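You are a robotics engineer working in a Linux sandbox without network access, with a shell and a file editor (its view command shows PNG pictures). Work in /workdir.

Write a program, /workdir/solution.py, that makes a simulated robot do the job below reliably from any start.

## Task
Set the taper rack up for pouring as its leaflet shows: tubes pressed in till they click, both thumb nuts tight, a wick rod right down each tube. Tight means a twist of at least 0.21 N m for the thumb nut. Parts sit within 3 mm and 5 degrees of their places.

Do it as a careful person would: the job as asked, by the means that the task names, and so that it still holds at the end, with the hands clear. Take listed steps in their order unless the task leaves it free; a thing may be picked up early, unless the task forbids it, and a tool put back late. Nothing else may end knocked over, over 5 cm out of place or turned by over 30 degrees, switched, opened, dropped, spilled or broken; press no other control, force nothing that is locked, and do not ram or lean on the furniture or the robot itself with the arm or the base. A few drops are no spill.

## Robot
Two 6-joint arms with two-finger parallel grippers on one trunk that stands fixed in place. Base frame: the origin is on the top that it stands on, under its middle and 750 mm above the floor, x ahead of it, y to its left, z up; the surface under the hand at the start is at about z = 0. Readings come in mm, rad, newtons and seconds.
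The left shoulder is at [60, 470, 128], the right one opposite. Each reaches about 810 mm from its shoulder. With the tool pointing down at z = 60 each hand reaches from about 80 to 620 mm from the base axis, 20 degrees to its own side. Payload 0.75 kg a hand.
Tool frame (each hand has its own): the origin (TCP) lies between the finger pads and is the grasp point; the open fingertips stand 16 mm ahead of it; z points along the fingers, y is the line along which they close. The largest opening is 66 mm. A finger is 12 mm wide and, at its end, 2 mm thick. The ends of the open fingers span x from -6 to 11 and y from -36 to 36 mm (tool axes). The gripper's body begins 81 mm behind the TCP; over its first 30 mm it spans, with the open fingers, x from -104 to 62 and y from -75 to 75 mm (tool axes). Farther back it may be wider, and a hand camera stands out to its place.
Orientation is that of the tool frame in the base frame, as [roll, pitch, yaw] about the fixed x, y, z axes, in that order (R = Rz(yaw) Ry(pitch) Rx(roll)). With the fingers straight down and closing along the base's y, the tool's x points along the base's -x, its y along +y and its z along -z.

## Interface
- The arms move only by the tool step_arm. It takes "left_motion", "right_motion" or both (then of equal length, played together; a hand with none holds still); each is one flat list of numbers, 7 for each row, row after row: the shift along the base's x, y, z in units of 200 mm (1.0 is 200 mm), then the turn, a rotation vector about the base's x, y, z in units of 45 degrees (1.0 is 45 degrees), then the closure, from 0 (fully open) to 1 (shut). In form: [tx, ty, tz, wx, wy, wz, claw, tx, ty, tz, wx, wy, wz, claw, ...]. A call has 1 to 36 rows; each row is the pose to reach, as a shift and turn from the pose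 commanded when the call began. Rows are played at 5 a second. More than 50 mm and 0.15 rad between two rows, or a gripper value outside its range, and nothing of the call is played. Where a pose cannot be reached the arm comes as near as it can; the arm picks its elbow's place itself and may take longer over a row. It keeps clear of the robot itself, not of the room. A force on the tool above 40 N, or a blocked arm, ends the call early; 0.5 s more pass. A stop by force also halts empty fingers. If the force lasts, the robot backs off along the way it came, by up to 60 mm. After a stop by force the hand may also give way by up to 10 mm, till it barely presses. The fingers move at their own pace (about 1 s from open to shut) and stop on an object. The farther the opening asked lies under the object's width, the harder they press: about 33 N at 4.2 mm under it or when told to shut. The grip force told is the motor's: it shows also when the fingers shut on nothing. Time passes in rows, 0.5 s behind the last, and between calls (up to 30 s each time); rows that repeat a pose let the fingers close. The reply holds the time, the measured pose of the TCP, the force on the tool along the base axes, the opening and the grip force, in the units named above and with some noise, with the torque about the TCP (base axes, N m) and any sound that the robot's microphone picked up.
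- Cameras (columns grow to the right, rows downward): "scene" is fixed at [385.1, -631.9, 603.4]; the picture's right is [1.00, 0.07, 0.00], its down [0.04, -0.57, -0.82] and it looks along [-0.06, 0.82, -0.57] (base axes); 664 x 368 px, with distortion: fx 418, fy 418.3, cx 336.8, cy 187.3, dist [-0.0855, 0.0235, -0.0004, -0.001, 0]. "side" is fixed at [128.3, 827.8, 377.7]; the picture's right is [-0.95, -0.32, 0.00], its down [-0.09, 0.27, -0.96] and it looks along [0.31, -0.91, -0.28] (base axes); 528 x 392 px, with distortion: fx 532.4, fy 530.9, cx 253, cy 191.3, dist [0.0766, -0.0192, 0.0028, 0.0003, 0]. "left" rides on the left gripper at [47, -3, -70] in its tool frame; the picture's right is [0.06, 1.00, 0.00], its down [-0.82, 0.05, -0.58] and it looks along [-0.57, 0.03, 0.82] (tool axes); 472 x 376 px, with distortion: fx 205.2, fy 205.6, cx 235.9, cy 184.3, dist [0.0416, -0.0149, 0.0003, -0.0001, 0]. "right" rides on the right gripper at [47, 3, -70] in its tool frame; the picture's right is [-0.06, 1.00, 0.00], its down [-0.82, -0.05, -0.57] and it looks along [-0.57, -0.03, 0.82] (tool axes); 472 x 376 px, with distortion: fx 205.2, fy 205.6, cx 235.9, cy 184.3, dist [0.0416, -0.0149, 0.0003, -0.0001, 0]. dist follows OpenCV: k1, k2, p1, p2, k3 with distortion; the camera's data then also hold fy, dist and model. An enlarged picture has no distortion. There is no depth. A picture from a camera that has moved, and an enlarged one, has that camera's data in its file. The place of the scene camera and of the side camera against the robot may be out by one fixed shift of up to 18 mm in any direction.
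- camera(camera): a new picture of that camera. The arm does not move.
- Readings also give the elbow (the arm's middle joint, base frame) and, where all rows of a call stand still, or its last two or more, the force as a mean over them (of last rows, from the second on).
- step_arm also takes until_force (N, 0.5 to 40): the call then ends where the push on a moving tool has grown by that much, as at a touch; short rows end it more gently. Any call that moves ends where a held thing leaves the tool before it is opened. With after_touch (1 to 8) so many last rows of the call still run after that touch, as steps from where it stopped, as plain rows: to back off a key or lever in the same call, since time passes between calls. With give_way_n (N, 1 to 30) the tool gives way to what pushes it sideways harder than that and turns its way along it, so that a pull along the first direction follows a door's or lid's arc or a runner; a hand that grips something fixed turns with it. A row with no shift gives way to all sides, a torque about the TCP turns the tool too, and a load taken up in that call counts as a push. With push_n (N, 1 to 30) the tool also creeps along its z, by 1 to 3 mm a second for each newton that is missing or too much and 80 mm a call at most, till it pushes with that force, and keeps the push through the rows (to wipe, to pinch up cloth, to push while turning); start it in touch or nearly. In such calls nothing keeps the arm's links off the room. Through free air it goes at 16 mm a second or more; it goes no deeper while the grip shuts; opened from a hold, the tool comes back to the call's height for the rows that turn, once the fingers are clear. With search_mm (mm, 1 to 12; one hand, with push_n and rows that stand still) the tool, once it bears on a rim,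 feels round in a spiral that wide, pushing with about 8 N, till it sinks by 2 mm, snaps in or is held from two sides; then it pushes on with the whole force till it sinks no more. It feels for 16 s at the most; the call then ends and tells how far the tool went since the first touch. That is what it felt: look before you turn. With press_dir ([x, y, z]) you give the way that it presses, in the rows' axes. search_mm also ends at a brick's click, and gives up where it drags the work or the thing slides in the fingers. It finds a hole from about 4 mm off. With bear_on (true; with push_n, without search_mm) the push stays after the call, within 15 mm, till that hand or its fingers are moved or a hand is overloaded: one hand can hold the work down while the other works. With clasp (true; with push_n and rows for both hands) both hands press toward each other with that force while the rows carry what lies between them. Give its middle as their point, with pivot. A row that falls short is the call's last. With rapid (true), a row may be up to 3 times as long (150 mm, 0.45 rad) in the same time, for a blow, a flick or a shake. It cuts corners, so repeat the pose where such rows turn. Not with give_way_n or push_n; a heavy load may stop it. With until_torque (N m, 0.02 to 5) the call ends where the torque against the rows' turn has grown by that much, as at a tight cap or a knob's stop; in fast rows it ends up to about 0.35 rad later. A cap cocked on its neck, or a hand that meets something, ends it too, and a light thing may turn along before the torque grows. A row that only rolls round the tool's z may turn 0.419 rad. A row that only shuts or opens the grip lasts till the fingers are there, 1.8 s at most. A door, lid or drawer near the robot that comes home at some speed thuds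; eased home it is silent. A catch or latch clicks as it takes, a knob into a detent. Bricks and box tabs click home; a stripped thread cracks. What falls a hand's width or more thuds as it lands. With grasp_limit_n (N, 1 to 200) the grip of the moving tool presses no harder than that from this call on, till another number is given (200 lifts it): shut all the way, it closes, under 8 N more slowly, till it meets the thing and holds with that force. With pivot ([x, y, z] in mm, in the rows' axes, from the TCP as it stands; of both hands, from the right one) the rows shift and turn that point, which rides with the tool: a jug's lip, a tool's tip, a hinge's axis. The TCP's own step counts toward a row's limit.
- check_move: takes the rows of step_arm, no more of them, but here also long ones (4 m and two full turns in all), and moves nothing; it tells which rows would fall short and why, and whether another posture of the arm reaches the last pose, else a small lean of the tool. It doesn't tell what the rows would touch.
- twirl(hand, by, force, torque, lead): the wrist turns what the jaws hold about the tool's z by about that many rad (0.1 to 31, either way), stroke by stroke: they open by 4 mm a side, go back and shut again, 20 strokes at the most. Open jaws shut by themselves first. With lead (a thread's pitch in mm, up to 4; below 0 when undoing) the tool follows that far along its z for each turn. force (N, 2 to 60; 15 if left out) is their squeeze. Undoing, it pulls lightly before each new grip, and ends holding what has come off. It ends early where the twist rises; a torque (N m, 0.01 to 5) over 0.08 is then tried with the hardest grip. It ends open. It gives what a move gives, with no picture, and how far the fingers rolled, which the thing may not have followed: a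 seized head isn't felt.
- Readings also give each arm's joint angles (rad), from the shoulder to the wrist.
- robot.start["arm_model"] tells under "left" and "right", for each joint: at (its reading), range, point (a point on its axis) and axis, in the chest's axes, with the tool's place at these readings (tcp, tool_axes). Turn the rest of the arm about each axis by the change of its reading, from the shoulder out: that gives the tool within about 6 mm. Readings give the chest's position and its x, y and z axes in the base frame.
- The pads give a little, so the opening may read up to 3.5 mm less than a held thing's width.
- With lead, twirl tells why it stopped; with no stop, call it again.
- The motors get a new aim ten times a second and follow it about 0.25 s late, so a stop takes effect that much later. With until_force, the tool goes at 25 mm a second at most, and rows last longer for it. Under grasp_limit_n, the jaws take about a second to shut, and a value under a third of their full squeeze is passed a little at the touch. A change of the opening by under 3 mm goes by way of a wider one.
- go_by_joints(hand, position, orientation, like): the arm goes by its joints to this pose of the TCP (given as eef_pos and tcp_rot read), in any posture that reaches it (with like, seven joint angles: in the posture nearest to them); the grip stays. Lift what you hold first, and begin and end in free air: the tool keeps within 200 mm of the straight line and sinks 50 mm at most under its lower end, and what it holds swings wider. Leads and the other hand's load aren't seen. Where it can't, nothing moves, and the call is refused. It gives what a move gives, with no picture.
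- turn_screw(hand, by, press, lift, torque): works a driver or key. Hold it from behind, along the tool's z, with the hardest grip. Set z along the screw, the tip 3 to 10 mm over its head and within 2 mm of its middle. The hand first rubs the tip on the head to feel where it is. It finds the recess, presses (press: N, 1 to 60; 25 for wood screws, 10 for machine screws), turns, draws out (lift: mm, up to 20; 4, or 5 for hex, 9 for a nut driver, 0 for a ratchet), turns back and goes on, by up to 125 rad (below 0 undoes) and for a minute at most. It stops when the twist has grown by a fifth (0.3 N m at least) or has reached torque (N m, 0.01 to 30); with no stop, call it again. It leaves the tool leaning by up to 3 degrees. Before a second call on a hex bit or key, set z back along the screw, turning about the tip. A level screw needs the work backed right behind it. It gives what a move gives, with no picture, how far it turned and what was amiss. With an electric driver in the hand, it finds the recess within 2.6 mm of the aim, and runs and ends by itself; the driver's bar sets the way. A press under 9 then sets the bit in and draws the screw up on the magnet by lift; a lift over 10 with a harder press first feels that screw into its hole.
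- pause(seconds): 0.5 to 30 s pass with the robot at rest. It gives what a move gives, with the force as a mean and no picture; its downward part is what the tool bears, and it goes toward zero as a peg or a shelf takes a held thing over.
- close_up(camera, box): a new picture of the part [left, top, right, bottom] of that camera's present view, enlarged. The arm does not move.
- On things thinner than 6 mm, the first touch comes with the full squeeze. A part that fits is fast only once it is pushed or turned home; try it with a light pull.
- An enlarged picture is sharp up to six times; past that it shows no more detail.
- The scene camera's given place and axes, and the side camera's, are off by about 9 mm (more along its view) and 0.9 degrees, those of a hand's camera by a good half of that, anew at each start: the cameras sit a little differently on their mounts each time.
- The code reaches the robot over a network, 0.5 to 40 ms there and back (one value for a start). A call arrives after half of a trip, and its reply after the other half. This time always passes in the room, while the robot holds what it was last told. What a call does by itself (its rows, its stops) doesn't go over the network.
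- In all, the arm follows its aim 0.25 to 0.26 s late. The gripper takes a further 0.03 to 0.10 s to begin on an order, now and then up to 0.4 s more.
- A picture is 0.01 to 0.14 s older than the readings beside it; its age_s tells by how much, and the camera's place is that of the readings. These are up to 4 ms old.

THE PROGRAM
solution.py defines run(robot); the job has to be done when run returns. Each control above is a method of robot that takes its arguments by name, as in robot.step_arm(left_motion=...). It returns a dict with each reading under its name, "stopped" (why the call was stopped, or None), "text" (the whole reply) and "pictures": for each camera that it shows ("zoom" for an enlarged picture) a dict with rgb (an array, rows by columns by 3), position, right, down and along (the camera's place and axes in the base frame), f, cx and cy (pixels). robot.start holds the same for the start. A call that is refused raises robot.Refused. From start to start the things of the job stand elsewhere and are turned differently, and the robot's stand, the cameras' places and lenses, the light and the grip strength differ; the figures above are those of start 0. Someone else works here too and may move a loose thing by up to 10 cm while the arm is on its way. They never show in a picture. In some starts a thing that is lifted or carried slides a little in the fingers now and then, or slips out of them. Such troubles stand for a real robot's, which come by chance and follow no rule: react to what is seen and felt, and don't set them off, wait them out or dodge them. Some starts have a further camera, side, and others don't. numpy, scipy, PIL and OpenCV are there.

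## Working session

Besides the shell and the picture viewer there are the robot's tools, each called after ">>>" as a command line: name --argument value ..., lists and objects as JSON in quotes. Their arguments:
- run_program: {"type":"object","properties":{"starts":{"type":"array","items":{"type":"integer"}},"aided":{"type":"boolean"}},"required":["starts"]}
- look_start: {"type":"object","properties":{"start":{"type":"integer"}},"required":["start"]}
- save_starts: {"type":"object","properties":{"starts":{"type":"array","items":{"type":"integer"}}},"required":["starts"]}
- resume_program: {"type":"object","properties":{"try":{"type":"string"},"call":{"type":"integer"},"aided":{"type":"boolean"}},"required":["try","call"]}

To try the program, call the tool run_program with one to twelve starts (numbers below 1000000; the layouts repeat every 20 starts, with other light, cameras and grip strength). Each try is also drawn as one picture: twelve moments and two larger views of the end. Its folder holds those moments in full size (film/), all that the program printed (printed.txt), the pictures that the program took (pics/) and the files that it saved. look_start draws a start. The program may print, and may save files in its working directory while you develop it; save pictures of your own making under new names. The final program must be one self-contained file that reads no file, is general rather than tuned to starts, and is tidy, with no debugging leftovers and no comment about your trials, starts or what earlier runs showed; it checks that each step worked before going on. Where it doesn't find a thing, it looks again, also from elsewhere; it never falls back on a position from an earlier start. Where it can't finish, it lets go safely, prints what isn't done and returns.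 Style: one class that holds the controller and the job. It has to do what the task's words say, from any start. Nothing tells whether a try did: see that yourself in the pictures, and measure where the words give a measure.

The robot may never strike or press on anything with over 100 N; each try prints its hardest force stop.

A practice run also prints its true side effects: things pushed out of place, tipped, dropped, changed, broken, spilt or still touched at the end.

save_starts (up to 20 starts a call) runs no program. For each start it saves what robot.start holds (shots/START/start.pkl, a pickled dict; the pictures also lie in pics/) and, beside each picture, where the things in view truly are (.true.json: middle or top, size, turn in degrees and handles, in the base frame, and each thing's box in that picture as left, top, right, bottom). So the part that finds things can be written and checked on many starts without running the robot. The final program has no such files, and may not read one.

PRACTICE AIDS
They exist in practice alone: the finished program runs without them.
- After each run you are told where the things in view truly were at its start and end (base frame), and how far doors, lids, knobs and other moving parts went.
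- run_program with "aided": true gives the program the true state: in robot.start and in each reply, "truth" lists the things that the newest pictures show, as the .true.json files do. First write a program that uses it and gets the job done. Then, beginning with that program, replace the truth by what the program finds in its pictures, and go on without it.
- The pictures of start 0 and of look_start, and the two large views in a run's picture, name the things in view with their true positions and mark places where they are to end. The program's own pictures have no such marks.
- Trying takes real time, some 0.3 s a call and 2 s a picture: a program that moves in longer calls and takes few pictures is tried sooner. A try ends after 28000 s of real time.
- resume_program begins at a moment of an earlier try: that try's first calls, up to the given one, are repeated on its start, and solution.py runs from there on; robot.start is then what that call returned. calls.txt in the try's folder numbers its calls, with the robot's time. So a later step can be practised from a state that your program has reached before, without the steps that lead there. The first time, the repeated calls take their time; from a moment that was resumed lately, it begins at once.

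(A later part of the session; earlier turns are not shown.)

```bash
cd /workdir; cat src/7more.py src/7zrun.py src/8dev.py src/9run.py x_a.py
```

```text
    # Trough

    def plan_trough(self, arms):
        """The arm, its pose on the trough and its pose with the trough on the rack."""
        plans, points = [], self.obstacles(but=self.trough)
        for arm in arms:
            for tilt in (0, 8, 16, 24):
                grips = [flat(0, 0, yaw) @ pose((0, 0, 17), tool_axes(0, tilt * DEG)) for yaw in (0, np.pi)]
                ends = []
                for where, height in ((self.where(self.trough), 0), (raised(self.where(self.rack), SHOULDER_TOP), 45)):
                    poses = [(abs(wrap(heading(-(where @ grip)[:3, 0]) - bearing(arm, where[:3, 3]))) / 2, where @ grip)
                             for grip in grips]
                    ends.append(self.best_pose(arm, poses, 60, points if height == 0 else points - 50 * UP, height=height))
                plans.append((ends[0][0] + ends[1][0] + tilt / 30, arm, ends[0][1], ends[1][1]))
        cost, *plan = min(plans, key=lambda plan: plan[0])
        if np.isinf(cost):
            raise RuntimeError('the trough is out of reach')
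        return plan

    def take_trough(self):
        trough = self.trough
        self.inspect(self.plan_trough(self.arms)[0], trough)
        arm, pick, trough.place = self.plan_trough(self.arms)
        self.grasp(arm, trough.pose @ inv(self.where(trough)) @ pick, 62, trough.shape, trough.pose, (0, 0, 0), 49.6, trough)
        trough.pose = None
        self.lift(arm, 45)

    def set_trough(self):
        if not self.carrier():
            self.take_trough()
        arm, ends = self.carrier(), [(x, 0, 0) for x in POSTS]
        self.check_load(arm, self.inspect(arm, self.rack)[:1], spread((0.5, 3, 0.5), (2, 0.5, 2)))
        held = arm.load.held
        seats = [self.on_rack(0, SHOULDER_TOP) @ flat(0, 0, yaw) for yaw in (0, np.pi)]
        seat = max(seats, key=lambda seat: seat[:3, 0] @ (self.trough.place @ held)[:3, 0])
        self.fly(arm, raised(seat @ inv(held), 36))
        self.settle(arm, raised(seat @ inv(held), 27), carry(held, ends), 0.6)
        self.sink(arm, 18, 6)
        if carry(inv(seat) @ self.tool(arm) @ held, ends)[:, 2].max() > 14:
            raise RuntimeError('the trough does not go down over the studs')
        self.release(arm, 62)
        self.add_to_rack(trough_shape(), (0, 0, SHOULDER_TOP))
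        self.rack.focus = 80

    def carrier(self):
        return next((arm for arm in self.arms if arm.load), None)

    # Thumb nuts

    def plan_nut(self, arm, nut, tilts):
        poses = self.around(arm, carry(nut.pose, (0, 0, 20.5)), tilts)
        return self.best_pose(arm, poses, 42, self.obstacles(but=nut), 595, 20)

    def take_nut(self, arm, nut, tilts):
        self.inspect(arm, nut)
        goal = self.plan_nut(arm, nut, tilts)[1]
        if goal is None:
            raise RuntimeError('a nut is out of reach')
        self.grasp(arm, goal, 42, nut.shape, nut.pose, (0, 0, 0), 27.8, nut)
        nut.pose, arm.load.thing = None, nut
        self.lift(arm, 45)

    def free_place(self, arms):
        """A place on the table with room for the hand all round, in easy reach of these arms."""
        points = self.obstacles()
        places = np.array([(x, y, 0) for x in range(140, 381, 15) for y in range(-160, 321, 15)], float)
        room = np.array([(np.linalg.norm(points[:, :2] - place[:2], axis=1) - points[:, 2] * 0.7).min() for place in places])
        lengths = np.array([reach(arm, places) for arm in arms])
        return places[np.argmax(np.minimum(room, 60) - np.maximum(np.abs(lengths - 400) - 130, 0).sum(0) - lengths.sum(0) / 100)]

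    def put_down(self, arm, arms):
        """Sets what the hand holds on a free place of the table."""
        place, tilt = self.free_place(arms), np.arccos(min(1, -arm.load.held[2, 2]))
        goal = self.upright(arm, pose(place, tool_axes(bearing(arm, place), tilt)), pose(place))
        self.fly(arm, raised(goal, 14), until_force=8)
        self.sink(arm, 28, 5)
        where = self.tool(arm) @ arm.load.held
        self.release(arm, min(66, arm.load.width + 14))
        return where

    def fetch_nut(self, arm):
        """Takes a nut straight from above; one that cannot be had like that is first set down in the open."""
        loose = [nut for nut in self.nuts if nut.pose is not None]
        if not loose:
            raise RuntimeError('no loose nut is known')
        rated = [(self.plan_nut(arm, nut, [0])[0], reach(arm, nut.pose[:3, 3]), nut) for nut in loose]
        cost, _, nut = min(rated, key=lambda entry: 1000 * (entry[0] > 4) + entry[1])
        if cost > 4:
            tilts = range(0, 31, 10)
            helper = min(self.arms, key=lambda helper: self.plan_nut(helper, nut, tilts)[0])
            self.take_nut(helper, nut, tilts)
            nut.pose = self.put_down(helper, [arm, helper])
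            self.suppose(nut, (*nut.pose[:2, 3], 0), (4, 4, 0.1))
        self.take_nut(arm, nut, [0])

    def start_nut(self, arm, x):
        """Puts a nut on the plain end of a stud."""
        if not arm.load:
            self.fetch_nut(arm)
        top = carry(self.where(self.rack), (x, 0, STUD_TOP))
        azimuth = bearing(arm, top) + wrap(self.state[self.rack.slot][2] + np.pi / 2 - bearing(arm, top), np.pi)
        self.view(arm, top, 150, azimuth)
        self.take_aim(arm)
        if not self.look(arm, self.rack, top + surface([box((-40, -40, -12), (40, 40, -12))])):
            self.inspect(arm, self.rack)
            raise RuntimeError('the rack was not where it had been seen')
        close = self.shoot(arm, carry(self.tool(arm) @ arm.load.held, surface(arm.load.shape[1])))
        self.check_load(arm, [close], spread((2, 2, 0.01), 2))
        stud = self.on_rack(x, STUD_TOP)
        goal = self.upright(arm, pose(top, tool_axes(azimuth)), stud)
        self.travel(arm, leaned(arm, raised(goal, 14), arm.load.tip, 605), 10)
        self.settle(arm, raised(goal, 4), arm.load.tip, 0.6)
        self.sink(arm, 14, 6, 0.8)
        if self.tip_from(arm, stud)[2] > -2.2:
            raise RuntimeError('the nut does not go on its stud')
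        self.nuts_on.append(x)
        arm.load = None

    def wrist_room(self, arm, way):
        """How far the last joint can still turn clockwise (way 1) or back (way -1), with that sign."""
        return 2.8 * way - np.sign(arm.axes[5] @ arm.tool[:3, 2]) * self.angles(arm)[5]

    def new_grip(self, arm, stud, bottom, force):
        """Opens, winds the wrist back, follows the nut down and grips it with that force."""
        self.jaws(arm, 42)
        self.roll(arm, self.wrist_room(arm, -1))
        drop = np.clip(self.tip_from(arm, stud)[2] - bottom - 4.5, -1.0, 2.2)
        self.step(arm, [np.r_[np.zeros(5), -drop]])
        self.jaws(arm, 0, grasp_limit_n=force)
        if not 23 < self.sense(arm, 'finger_gap') < 31:
            raise RuntimeError('the nut is not between the fingers')

    def tighten(self, arm):
        """Turns in small steps till the twist is well over the mark or the pads slip; returns the twist in N m."""
        twists = [0.0]
        while len(twists) < 16 and max(twists) < 0.37 and (len(twists) < 6 or max(twists) > 0.12):
            self.play(arm, [np.r_[arm.aim[:, 2] * angle, 0, 0, 0] for angle in (0.02, 0.04, 0.04, 0.04, 0.04)])
            twists.append(self.sense(arm, 'moment')[2])
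        return np.mean(sorted(twists)[-2:]) - WRIST_FRICTION

    def set_nut(self, x):
        arm = self.nearest_arm(carry(self.where(self.rack), (x, 0, 0)))
        self.start_nut(arm, x)
        stud, bottom, seated = self.on_rack(x, STUD_TOP), -4.0, PLATE_TOP - STUD_TOP
        self.jaws(arm, 0, grasp_limit_n=10)
        for _ in range(14):
            angle, near = self.wrist_room(arm, 1), bottom < seated + 2
            stopped = self.roll(arm, angle, **({'until_torque': 0.1} if near else {}))['stopped']
            bottom -= angle * PITCH / (2 * np.pi)
            if stopped or bottom < seated - 0.3:
                self.new_grip(arm, stud, seated, 200)
                twist = self.tighten(arm)
                if twist > 0.225:
                    self.release(arm, 44)
                    self.add_to_rack(nut_shape(), (x, 0, PLATE_TOP))
                    return twist
            self.new_grip(arm, stud, max(bottom - 0.5, seated), 10)
        raise RuntimeError('the nut does not get tight')

    # Wick rods

    def plan_rod(self, x):
        """Cost, arm and tool pose for letting a rod down a tube."""
        block, plans = self.rod_block, []
        places = [self.where(block) @ pose(slot) for _, slot in block.parts]
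        point, points = carry(self.where(self.rack), (x, 0, ROD_RELEASE - ROD_GRIP)), self.obstacles()
        for arm in [self.carrier()] if self.carrier() else self.arms:
            for tilt in [np.arccos(-arm.load.held[2, 2]) / DEG] if arm.load else range(15, 56, 5):
                cost, goal = self.best_pose(arm, self.around(arm, point, [tilt], 40), 26, points, 595, 92)
                if goal is not None and not arm.load:
                    cost += self.plan_pick(arm, places, tilt, ROD_GRIP, 26)[0]
                plans.append((cost, arm, goal))
        return min(plans, key=lambda plan: plan[0])

    def set_rod(self, x):
        cost, arm, goal = self.plan_rod(x)
        if np.isinf(cost):
            raise RuntimeError('a tube is out of reach')
        if not arm.load:
            self.take_from(arm, self.rod_block, goal, ROD_GRIP, 26, ROD_LENGTH, 12)
        tilt, mouth = np.arccos(-goal[2, 2]), carry(self.where(self.rack), (x, 0, TUBE_TOP))
        self.view(arm, mouth, 185 / np.cos(tilt + 0.2), heading(goal[:3, 2]), tilt)
        shots = self.look(arm, self.rack)
        if not shots:
            self.inspect(arm, self.rack)
            raise RuntimeError('the rack was not where it had been seen')
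        close = self.shoot(arm, carry(self.tool(arm) @ arm.load.held, surface(arm.load.shape[1])))
        self.check_load(arm, [shots[0], close], spread((1.5, 1.5, 0.01), (1, 1, 3)))
        mouth = self.on_rack(x, TUBE_TOP)
        goal = self.upright(arm, goal, mouth)
        self.fly(arm, leaned(arm, raised(goal, 30), arm.load.tip, 600))
        self.settle(arm, leaned(arm, raised(goal, 14), arm.load.tip, 600), arm.load.tip, 1.2)
        depth = ROD_LENGTH + TUBE_TOP - ROD_RELEASE
        for part in (0.3, 1):
            if self.travel(arm, raised(goal, -depth * part), 5, until_force=7)['stopped']:
                raise RuntimeError('the rod met something on the way down')
        self.release(arm, 26)
        self.add_to_rack(rod_shape(), (x, 0, ROD_TOP))

    # The job

    def recover(self):
        """After a mishap: lets go of what is not properly held and lifts the hands."""
        for arm in self.arms:
            if not self.holds(arm):
                arm.load = None
                if not arm.parked:
                    self.jaws(arm, self.sense(arm, 'finger_gap') + 12, grasp_limit_n=200)
            self.rise(arm)

    def persist(self, step, *arguments, tries=4):
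        for left in reversed(range(tries)):
            try:
                return step(*arguments)
            except RuntimeError as mishap:
                print(f'{step.__name__}: {mishap}')
                self.recover()
                if not left:
                    raise

    def run(self):
        self.persist(self.survey)
        self.persist(self.slide_rack)
        for x in sorted(HOLES, key=lambda x: -reach(self.left, carry(self.where(self.rack), (x, 0, 0)))):
            self.persist(self.set_tube, x, tries=6)
        self.persist(self.press_tubes)
        self.persist(self.set_trough)
        self.persist(self.press_tubes)
        for x in sorted(POSTS, key=lambda x: reach(self.left, carry(self.where(self.rack), (x, 0, 0)))):
            print('twist', self.persist(self.set_nut, x, tries=6))
        self.persist(self.press_tubes)
        for x in sorted(HOLES, key=lambda x: -reach(self.right, carry(self.where(self.rack), (x, 0, 0)))):
            self.persist(self.set_rod, x)
        self.inspect(self.left, self.rack)
        for arm in self.arms:
            self.park(arm)


import pickle,time,traceback
np.set_printoptions(precision=2,suppress=True,linewidth=200)
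U6=np.r_[[1/DEG]*3,1,1,1]
class Dev(Job):
    def __init__(s,robot,ck=None):
        s.log=[];s.pics=[];s.t0=time.time();s.n=0;s.fits=[];s.quiet=0
        if ck: s.__dict__.update(pickle.loads(ck));s.robot=robot;print('resumed',s.n,robot.start.get('clock'),s.reading['clock'])
        else: Job.__init__(s,robot)
        s.log.append(dict(name='start',kw={},r={k:v for k,v in robot.start.items() if k!='pictures'},n=s.n))
    def say(s,*a):print(f'#{s.n} t{s.reading["clock"]:.0f}',*a)
    def check(s,name):
        s.say('CHECKPOINT',name)
        pickle.dump({k:v for k,v in s.__dict__.items() if k not in('robot','log','pics','fits','t0')},open(f'ck_{name}.pkl','wb'))
    def call(s,name,**kw):
        s.n+=1;r=Job.call(s,name,**kw)
        s.log.append(dict(name=name,kw=kw,r={k:v for k,v in r.items() if k!='pictures'},n=s.n))
        for c,p in r.get('pictures',{}).items():
            s.pics.append(dict(p,hand=kw.get('camera'),n=s.n,tag=getattr(s,'tag',None),r={k:v for k,v in s.reading.items() if k not in('pictures','text')}))
        s.truths(r)
        if r.get('stopped') or r.get('heard'):s.say('  ',name,'STOP',str(r.get('stopped')).split('; the commanded')[0].replace('the force on the tool changed by as much as was asked','until_force'),'HEARD',r.get('heard'))
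        return r
    def shoot(s,arm,points=None):
        sh=Job.shoot(s,arm,points);sh['n']=s.n;s.pics[-1].update(mount=arm.mount,camera=s.camera(sh));return sh
    def fit(s,shape,expected,cov,shots,blockers=()):
        f=Job.fit(s,shape,expected,cov,shots,blockers);s.share=f[1];s.moved=twist_of(inv(expected)@f[0])*U6
        s.fits.append(dict(shape=shape,expected=expected,cov=cov,ns=[x['n'] for x in shots],blockers=blockers,seen=f[0],share=f[1],who=traceback.extract_stack()[-2].name));return f
    def locate(s,thing,shots,*a,**k):
        ok=Job.locate(s,thing,shots,*a,**k);s.say('locate',shots[0]['arm'].hand,thing.name,ok,'%.2f'%s.share,s.state[thing.slot]*[1,1,1/DEG],'moved',s.moved);return ok
    def spot(s,*a,**k):
        r=Job.spot(s,*a,**k);s.say('  spot %.2f'%s.share,s.moved);return r
    def check_load(s,arm,*a,**k):
        r=Job.check_load(s,arm,*a,**k);s.say('  load %.2f'%s.share,s.moved,'tip',arm.load.tip);return r
    def settle(s,arm,goal,points,*a,**k):
        n=s.n;Job.settle(s,arm,goal,points,*a,**k);s.say('  settle',s.n-n,(carry(s.tool(arm),points)-carry(goal,points)).ravel(),'stretch %.0f tilt %.0f'%(stretch(arm,goal),np.arccos(min(1,-goal[2,2]))/DEG))
    def lift(s,arm,h,*a,**k):
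        T=s.tool(arm);Job.lift(s,arm,h,*a,**k);s.say('  lift',h,apart(T,s.tool(arm))*U6,'gap',s.sense(arm,'finger_gap'),'grip',s.sense(arm,'gripper_force'),'F',s.sense(arm,'ft_force'))
    def grasp(s,arm,goal,*a,**k):
        Job.grasp(s,arm,goal,*a,**k);s.say('  grasp miss',apart(goal,s.tool(arm))*U6,'held',arm.load.held[:3,3])
    def sink(s,arm,*a,**k):
        T=s.tool(arm);r=Job.sink(s,arm,*a,**k);s.say('  sink',a,apart(T,s.tool(arm))[3:],'F',s.sense(arm,'ft_force'),'latched',s.latched);return r
    def tip_from(s,arm,seat):
        r=Job.tip_from(s,arm,seat);s.say('  tip',r);return r
    def roll(s,arm,angle,*a,**k):
        r=Job.roll(s,arm,angle,*a,**k)
        if angle>0:s.tell(arm,'stroke %.1f'%angle)
        return r
    def tighten(s,arm):
        n=len(s.log);r=Job.tighten(s,arm);s.say('  tighten',[l['r'][arm.hand+'_moment'][2] for l in s.log[n:]],'F',s.sense(arm,'ft_force'));return r
    def persist(s,step,*a,**k):
        s.say('=====',step.__name__,a)
        if step.__name__ in s.cks:s.check(step.__name__+'_'.join(map(str,a)))
        return Job.persist(s,step,*a,**k)
    cks=('set_trough','set_nut','set_rod')
    def truths(s,r):
        for t in r.get('truth',[]):
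            k=(t['name'],tuple(t['centre']),t['tilt'])
            if k not in s.__dict__.setdefault('seen_truth',set()):
                s.seen_truth.add(k)
                if s.n>40:print('      TRUE',t['name'],t['centre'],t['yaw'],t['tilt'],t['foot_top_z'])
    def tell(s,a,tag):
        s.say('  ',tag,'F',s.sense(a,'ft_force'),'M',s.sense(a,'moment'),'gap',s.sense(a,'finger_gap'))
    def true(s,*names):
        for t in s.call('camera',camera='scene').get('truth',[]):
            if t['name'] in names:print('   TRUE',t['name'],t['centre'],t['yaw'],t['tilt'],t['foot_top_z'])
    def save(s):
        for p in s.pics:p['rgb']=cv2.imencode('.png',p['rgb'])[1]
        pickle.dump(s.log,open('log.pkl','wb'));pickle.dump(s.pics,open('pics.pkl','wb'));pickle.dump(s.fits,open('fits.pkl','wb'))
CK=None
def run(robot):
    import io,contextlib
    s=Dev(robot,CK);out=io.StringIO();res='ok'
    with contextlib.redirect_stdout(out):
        try: res=experiment(s) or res
        except Exception as e: print(traceback.format_exc());res=repr(e)
    open('out.txt','w').write(out.getvalue());s.save();print(res,'wall %.0f'%(time.time()-s.t0),'latched',s.latched,*[l for l in out.getvalue().split('\n') if l[:1].isalpha() and l[0].islower()],sep=' | ')


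def run(robot):
    Job(robot).run()
def experiment(s):
    s.run()
```

View /workdir/pics/m.png

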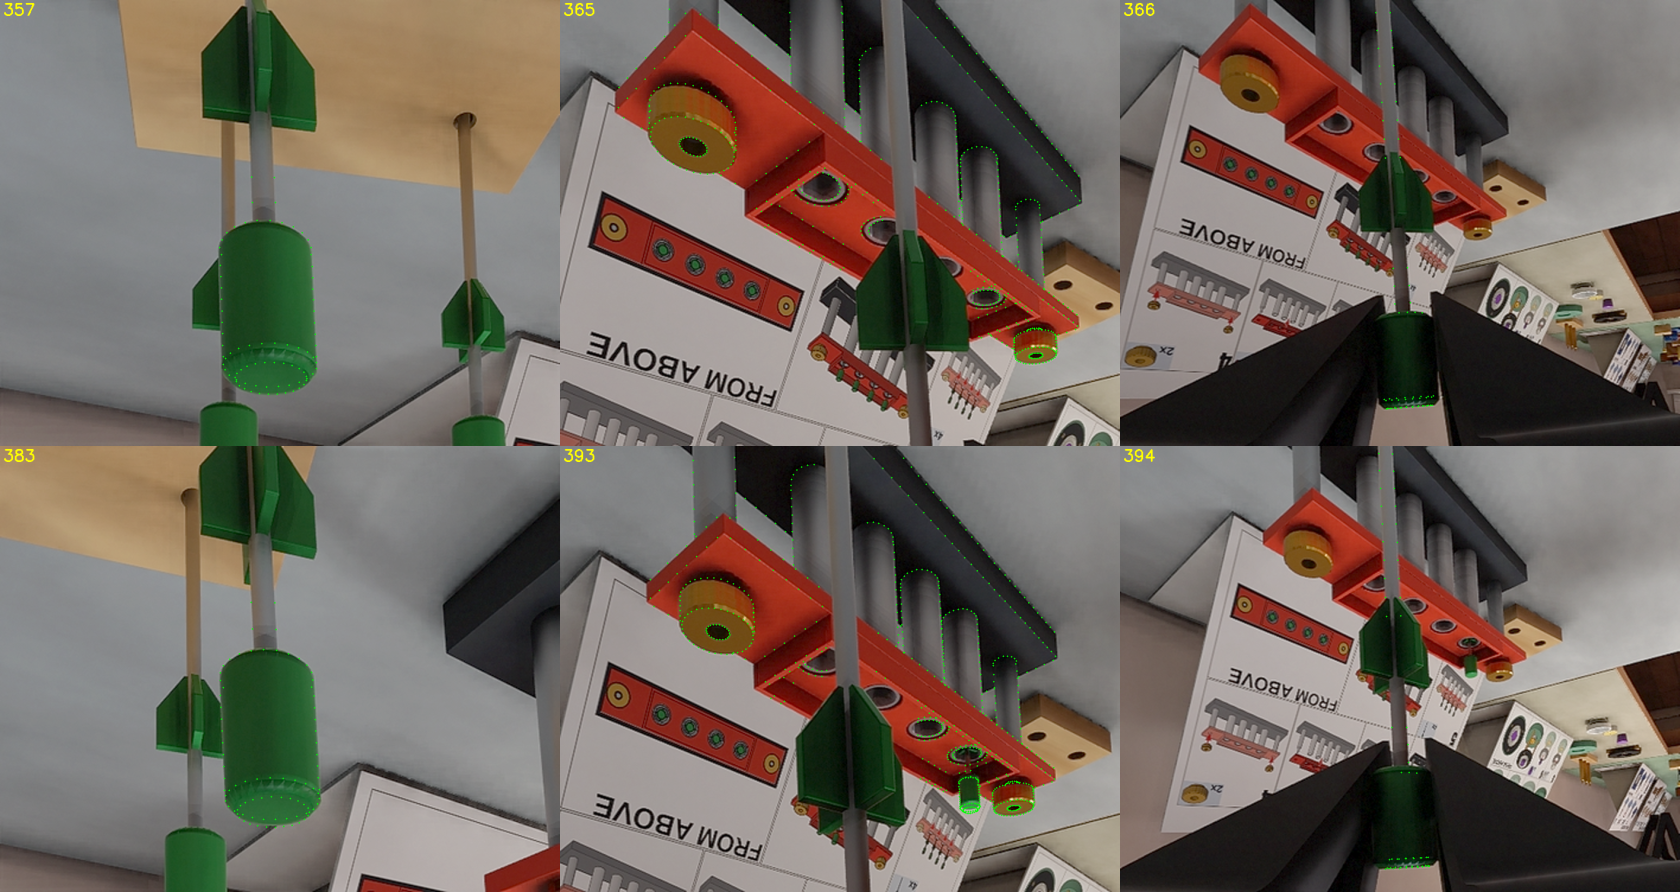

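```bash
cd /workdir; ls runs runs/017_start0 runs/017_start0/film; cat rd.sh lib.py show.py last.py t5.py t6.py lay.py
```

```text
runs:
002_start11
003_start0
004_start0
004_start4
005_start0
005_start4
006_start4
007_start0
007_start13
007_start16
007_start4
008_start4
009_start4
010_start4
011_start16
011_start2
011_start4
011_start7
012_start4
013_start4
014_start16
015_start2
015_start3
016_start17
016_start3
016_start9
017_start0
017_start7

runs/017_start0:
calls.txt
ck_set_nut-115.pkl
ck_set_nut115.pkl
ck_set_rod-20.pkl
ck_set_rod-60.pkl
ck_set_rod20.pkl
ck_set_rod60.pkl
ck_set_trough.pkl
film
film.png
fits.pkl
log.pkl
out.txt
pics
pics.pkl
printed.txt
solution.py

runs/017_start0/film:
00_0s.png
01_44s.png
02_73s.png
03_119s.png
04_153s.png
05_219s.png
06_275s.png
07_385s.png
08_479s.png
09_660s.png
10_773s.png
11_867s.png
#!/bin/bash
# rd.sh run from_pattern to_pattern
sed -n "/$2/,/${3:-ZZZZ}/p" /workdir/runs/$1/out.txt | cut -c1-${W:-170}
import pickle,time,glob,sys,json
exec(compile(''.join(open(_f).read() for _f in sorted(glob.glob('/workdir/src/[1-7]*.py'))),'src','exec'))
from mont import mont
np.set_printoptions(precision=2,suppress=True,linewidth=200)
def gam(p,g=.7):return np.ascontiguousarray((255*(p['rgb'][:,:,::-1]/255.)**g).astype('u1'))
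def rd(r,h):return pose(r[h+'_eef_pos'],Rotation.from_euler('xyz',r[h+'_tcp_rot']).as_matrix())
def load(run):return pickle.load(open(f'/workdir/runs/{run}/log.pkl','rb')),pickle.load(open(f'/workdir/runs/{run}/pics.pkl','rb'))
def load(run):
    P=pickle.load(open(f'/workdir/runs/{run}/pics.pkl','rb'))
    for p in P:
        if p['rgb'].ndim<3:p['rgb']=cv2.imdecode(p['rgb'],1)
    return pickle.load(open(f'/workdir/runs/{run}/log.pkl','rb')),P
def shot_of(p):
    s=dict(p,image=p['rgb'].astype('f4'),zoom=p['f']/205.2);s['mask']=finger_mask(s,p['mount'],p['r'][p['hand']+'_finger_gap']);return s
def draw(p,items,s=2):
    im=cv2.resize(gam(p,.65),None,fx=s,fy=s,interpolation=cv2.INTER_CUBIC)
    for (shape,seen,bl),col in zip(items,[(0,255,0),(255,0,255),(255,255,0),(0,0,255),(0,255,255)]*9):
        X=carry(seen,visible_edges(shape,seen,bl)[0]);X=X[in_view(p,X)]
        for u in pixels(p,X):cv2.circle(im,(int(round((u[0]+.5)*s-.5)),int(round((u[1]+.5)*s-.5))),1,col,-1)
    cv2.putText(im,str(p['n']),(5,25),0,.9,(0,255,255),2);return im
def show(run,ns,cols=3,w=620,out='pics/m.png'):
    L,P=load(run);F=pickle.load(open(f'/workdir/runs/{run}/fits.pkl','rb'))
    return [draw(shot_of(p),[(f['shape'],f['seen'],f['blockers']) for f in F if p['n'] in f['ns']]) if 'mount' in p else gam(p) for p in P if p['n'] in ns]
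def ofit(shape,e,cov,shots,bl=()):
    rng=np.random.default_rng(0)
    st=[e]+search(shape,e,cov,shots[0],bl,rng);b=max((refine(shape,x,e,cov,shots[:1],bl) for x in st),key=lambda f:f[1])
    return refine(shape,b[0],e,cov,shots,bl)
def tune(mk,x0,cases,steps=(.5,.25,.1)):
    x=np.array(x0,float);sc=lambda x:np.mean([refine(mk(*x),st,e,c,sh,bl)[1] for st,e,c,sh,bl in cases]);b=sc(x);print('start',b)
    for d in steps:
        for _ in range(4):
            imp=0
            for i in range(len(x)):
                for sg in(1,-1):
                    y=x.copy();y[i]+=sg*d;v=sc(y)
                    if v>b+1e-4:x,b,imp=y,v,1
            if not imp:break
    print(x,b);return x
def trace(run,a,b,h):
    for l in pickle.load(open(f'/workdir/runs/{run}/log.pkl','rb')):
        r=l['r'];m=l['kw'].get(h+'_motion')
        if a<=l['n']<=b and m:print(l['n'],len(m)//7,np.array(m[-7:-4])*200,'%.2f'%m[-1],r[h+'_eef_pos'],r[h+'_ft_force'],r[h+'_finger_gap'],r[h+'_joint angles'],r.get('heard') or '',r.get('stopped') or '',[k for k in r if not k.startswith(('left_','right_','chest','text','stopped','clock','heard','left j','right j'))])
from lib import *
# show.py run n,n,n [run n,n ...]
ims=sum([show(r,[int(x) for x in ns.split(',')]) for r,ns in zip(sys.argv[1::2],sys.argv[2::2])],[])
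c=min(3,len(ims)) if len(ims)!=4 else 2
mont(ims,'pics/m.png',c,{1:900,2:700,3:560}[c])
from lib import *
# last.py [run] [first [count]] : montage of the pictures of a run
run=sys.argv[1];L,P=load(run);ns=[p['n'] for p in P];print(ns)
if len(sys.argv)>2:ns=[n for n in ns if n>=int(sys.argv[2])][:int((sys.argv+[9])[3])]
ims=show(run,ns[:12]);c=2 if len(ims)<5 else 3 if len(ims)<10 else 4
mont(ims,'pics/m.png',c,{2:640,3:500,4:420}[c])
from lay import *
def fake(s):
    st=pickle.load(open(f'shots/{s}/start.pkl','rb'));j=Job(SimpleNamespace(start=st))
    def put(t,x,y,yaw):j.state[t.slot]=x,y,yaw*DEG;t.pose=j.where(t)
    for t,n in((j.rack,'rack base'),(j.trough,'pouring trough')):r=truth(s,n)[0];put(t,*r['centre'][:2],r['yaw'])
    for t,n in((j.tube_block,'mould tube'),(j.rod_block,'wick rod')):r=truth(s,n);put(t,*np.mean([q['centre'][:2] for q in r],0),r[0]['yaw'])
    for t,r in zip(j.nuts,truth(s,'thumb nut')):put(t,*r['centre'][:2],0)
    return j
def over(self,where):
    posts,holes=(carry(where,[(x,0,0) for x in xs]) for xs in (POSTS,HOLES));rods=self.where(self.rod_block)[:3,3]
    return np.array([np.min([reach(a,posts) for a in self.arms],0).max(),reach(self.left,holes).max(),np.min([np.maximum(reach(a,holes),reach(a,rods)+35) for a in self.arms],0).max()])
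if __name__=='__main__':
  for s in range(20):
    j=fake(s);P=j.obstacles(but=j.rack);here=j.state[j.rack.slot];tm=[j.where(j.trough)[:3,3]]
    out=[over(j,flat(*here))]
    for D,A in((45,27),(130,60)):
        C=[np.array([x,y,a*DEG]) for x in range(-130,131,10) for y in range(-130,131,10) for a in range(-60,61,6) if np.hypot(x,y)<=D and abs(a)<=A]
        cost=[np.maximum(over(j,flat(*(here+c)))-(535,590,635),0)@(2,1,1)+.12*np.hypot(*c[:2])+abs(c[2])/DEG*.2 for c in C]
        g0=footprint_gap(j.rack,flat(*here),P).min();t0=footprint_gap(j.rack,flat(*here),tm)[0]
        for k in np.argsort(cost):
            c=C[k]
            if min(footprint_gap(j.rack,flat(*(here+c*f)),P).min() for f in(.25,.5,.75,1))>=min(18,g0) and footprint_gap(j.rack,flat(*(here+c)),tm)[0]>=min(t0,65):break
        out+=[c*(1,1,1/DEG),over(j,flat(*(here+c)))]
    print(s,*[o.round().astype(int) for o in out],'gap %.0f trough %.0f'%(g0,t0))
from t5 import *
for s in range(20):
    j=fake(s);j.rack.home=j.state[j.rack.slot].copy();t0=time.time();p=j.plan_slide();o=''
    if p is not None:d=apart(j.where(j.rack),p)[[3,4,2]];j.state[j.rack.slot]+=d;j.rack.pose=p;o=(d*(1,1,1/DEG)).round()
    t1=time.time()-t0
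    for x in HOLES:j.add_to_rack(tube_shape(),(x,0,TUBE_TOP))
    j.tube_block.parts=[]
    a,pk,pl=j.plan_trough(j.arms);P=j.obstacles(but=j.trough);tr='%s t%.0f room %.0f'%(a.hand[0],np.arccos(-pk[2,2])/DEG,clearance(pk,60,P));j.trough.pose=None;j.add_to_rack(trough_shape(),(0,0,SHOULDER_TOP))
    N=[]
    for x in POSTS:
        a=j.nearest_arm(carry(j.where(j.rack),(x,0,0)));N+=[a.hand[0]+'%.0f'%reach(a,carry(j.where(j.rack),(x,0,0)))+str([round(float(j.plan_nut(a,n,[0])[0]),1) for n in j.nuts if n.pose is not None])]
    for n in j.nuts:n.pose=None
    R=[];t0=time.time()
    for x in sorted(HOLES,key=lambda x:-reach(j.right,carry(j.where(j.rack),(x,0,0)))):
        c,a,g=j.plan_rod(x)
        if g is None or np.isinf(c):R+=['none'];continue
        t=np.arccos(-g[2,2])/DEG;R+=['%s%.0f/%.1f'%(a.hand[0],t,c)]
        k=j.plan_pick(a,[j.where(j.rod_block)@pose(sl) for _,sl in j.rod_block.parts],t,9,26)[1];j.rod_block.parts.pop(k);j.add_to_rack(rod_shape(),(x,0,ROD_TOP))
    print(s,o,'%.1fs'%t1,'trough',tr,'nuts',*N,'rods',*R,'%.1fs'%(time.time()-t0))
from lib import *
def truth(s,name):
    d={tuple(t['centre']):t for f in glob.glob(f'/workdir/shots/{s%20}/pics/*.true.json') for t in json.load(open(f))['things'] if t['name']==name}
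    return list(d.values())
if __name__=='__main__':
  SL,SR=np.array([60,470]),np.array([60,-470]);D=lambda p,S:np.linalg.norm(np.array(p)[...,:2]-S,axis=-1).round().astype(int)
  ims=[]
  for s in range(20):
    r=truth(s,'rack base')[0];W=flat(*r['centre'][:2],wrap(r['yaw']*DEG-1.3,np.pi)+1.3)
    P=carry(W,[(x,0,0) for x in(-115,-60,60,115)]);N=[t['centre'] for t in truth(s,'thumb nut')];Rr=[t['centre'] for t in truth(s,'wick rod')];T=truth(s,'pouring trough')
    print(s,'yaw',round(heading(W[:3,0])/DEG),'L',D(P,SL),'R',D(P,SR),'nuts',[(int(D(n,SL)),int(D(n,SR))) for n in N],'rods L',D(Rr,SL).max(),'R',D(Rr,SR).max(),'trough',[(int(D(t['centre'],SL)),int(D(t['centre'],SR))) for t in T])
    im=np.full((400,330,3),255,'u1');px=lambda p:np.round((np.array(p)[...,:2]*(1,-1)+(0,480))/2).astype('i4')
    for nm,c in(('rack base',(0,0,0)),('pouring trough',(0,0,255)),('tube block',(0,140,200)),('rod block',(0,160,0)),('thumb nut',(200,0,200)),('taper rack leaflet',(150,150,150))):
        for t in truth(s,nm):cv2.polylines(im,[px(carry(flat(*t['centre'][:2],t['yaw']*DEG),np.array([(1,1,0),(1,-1,0),(-1,-1,0),(-1,1,0)])*t['size']/2))],True,c,2)
    for S in(SL,SR):cv2.circle(im,tuple(px(S).tolist()),280,(255,150,0),1)
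    cv2.putText(im,str(s),(3,390),0,.7,(0,0,0),2);ims.append(im)
  mont(ims,'pics/m.png',7,280)
```

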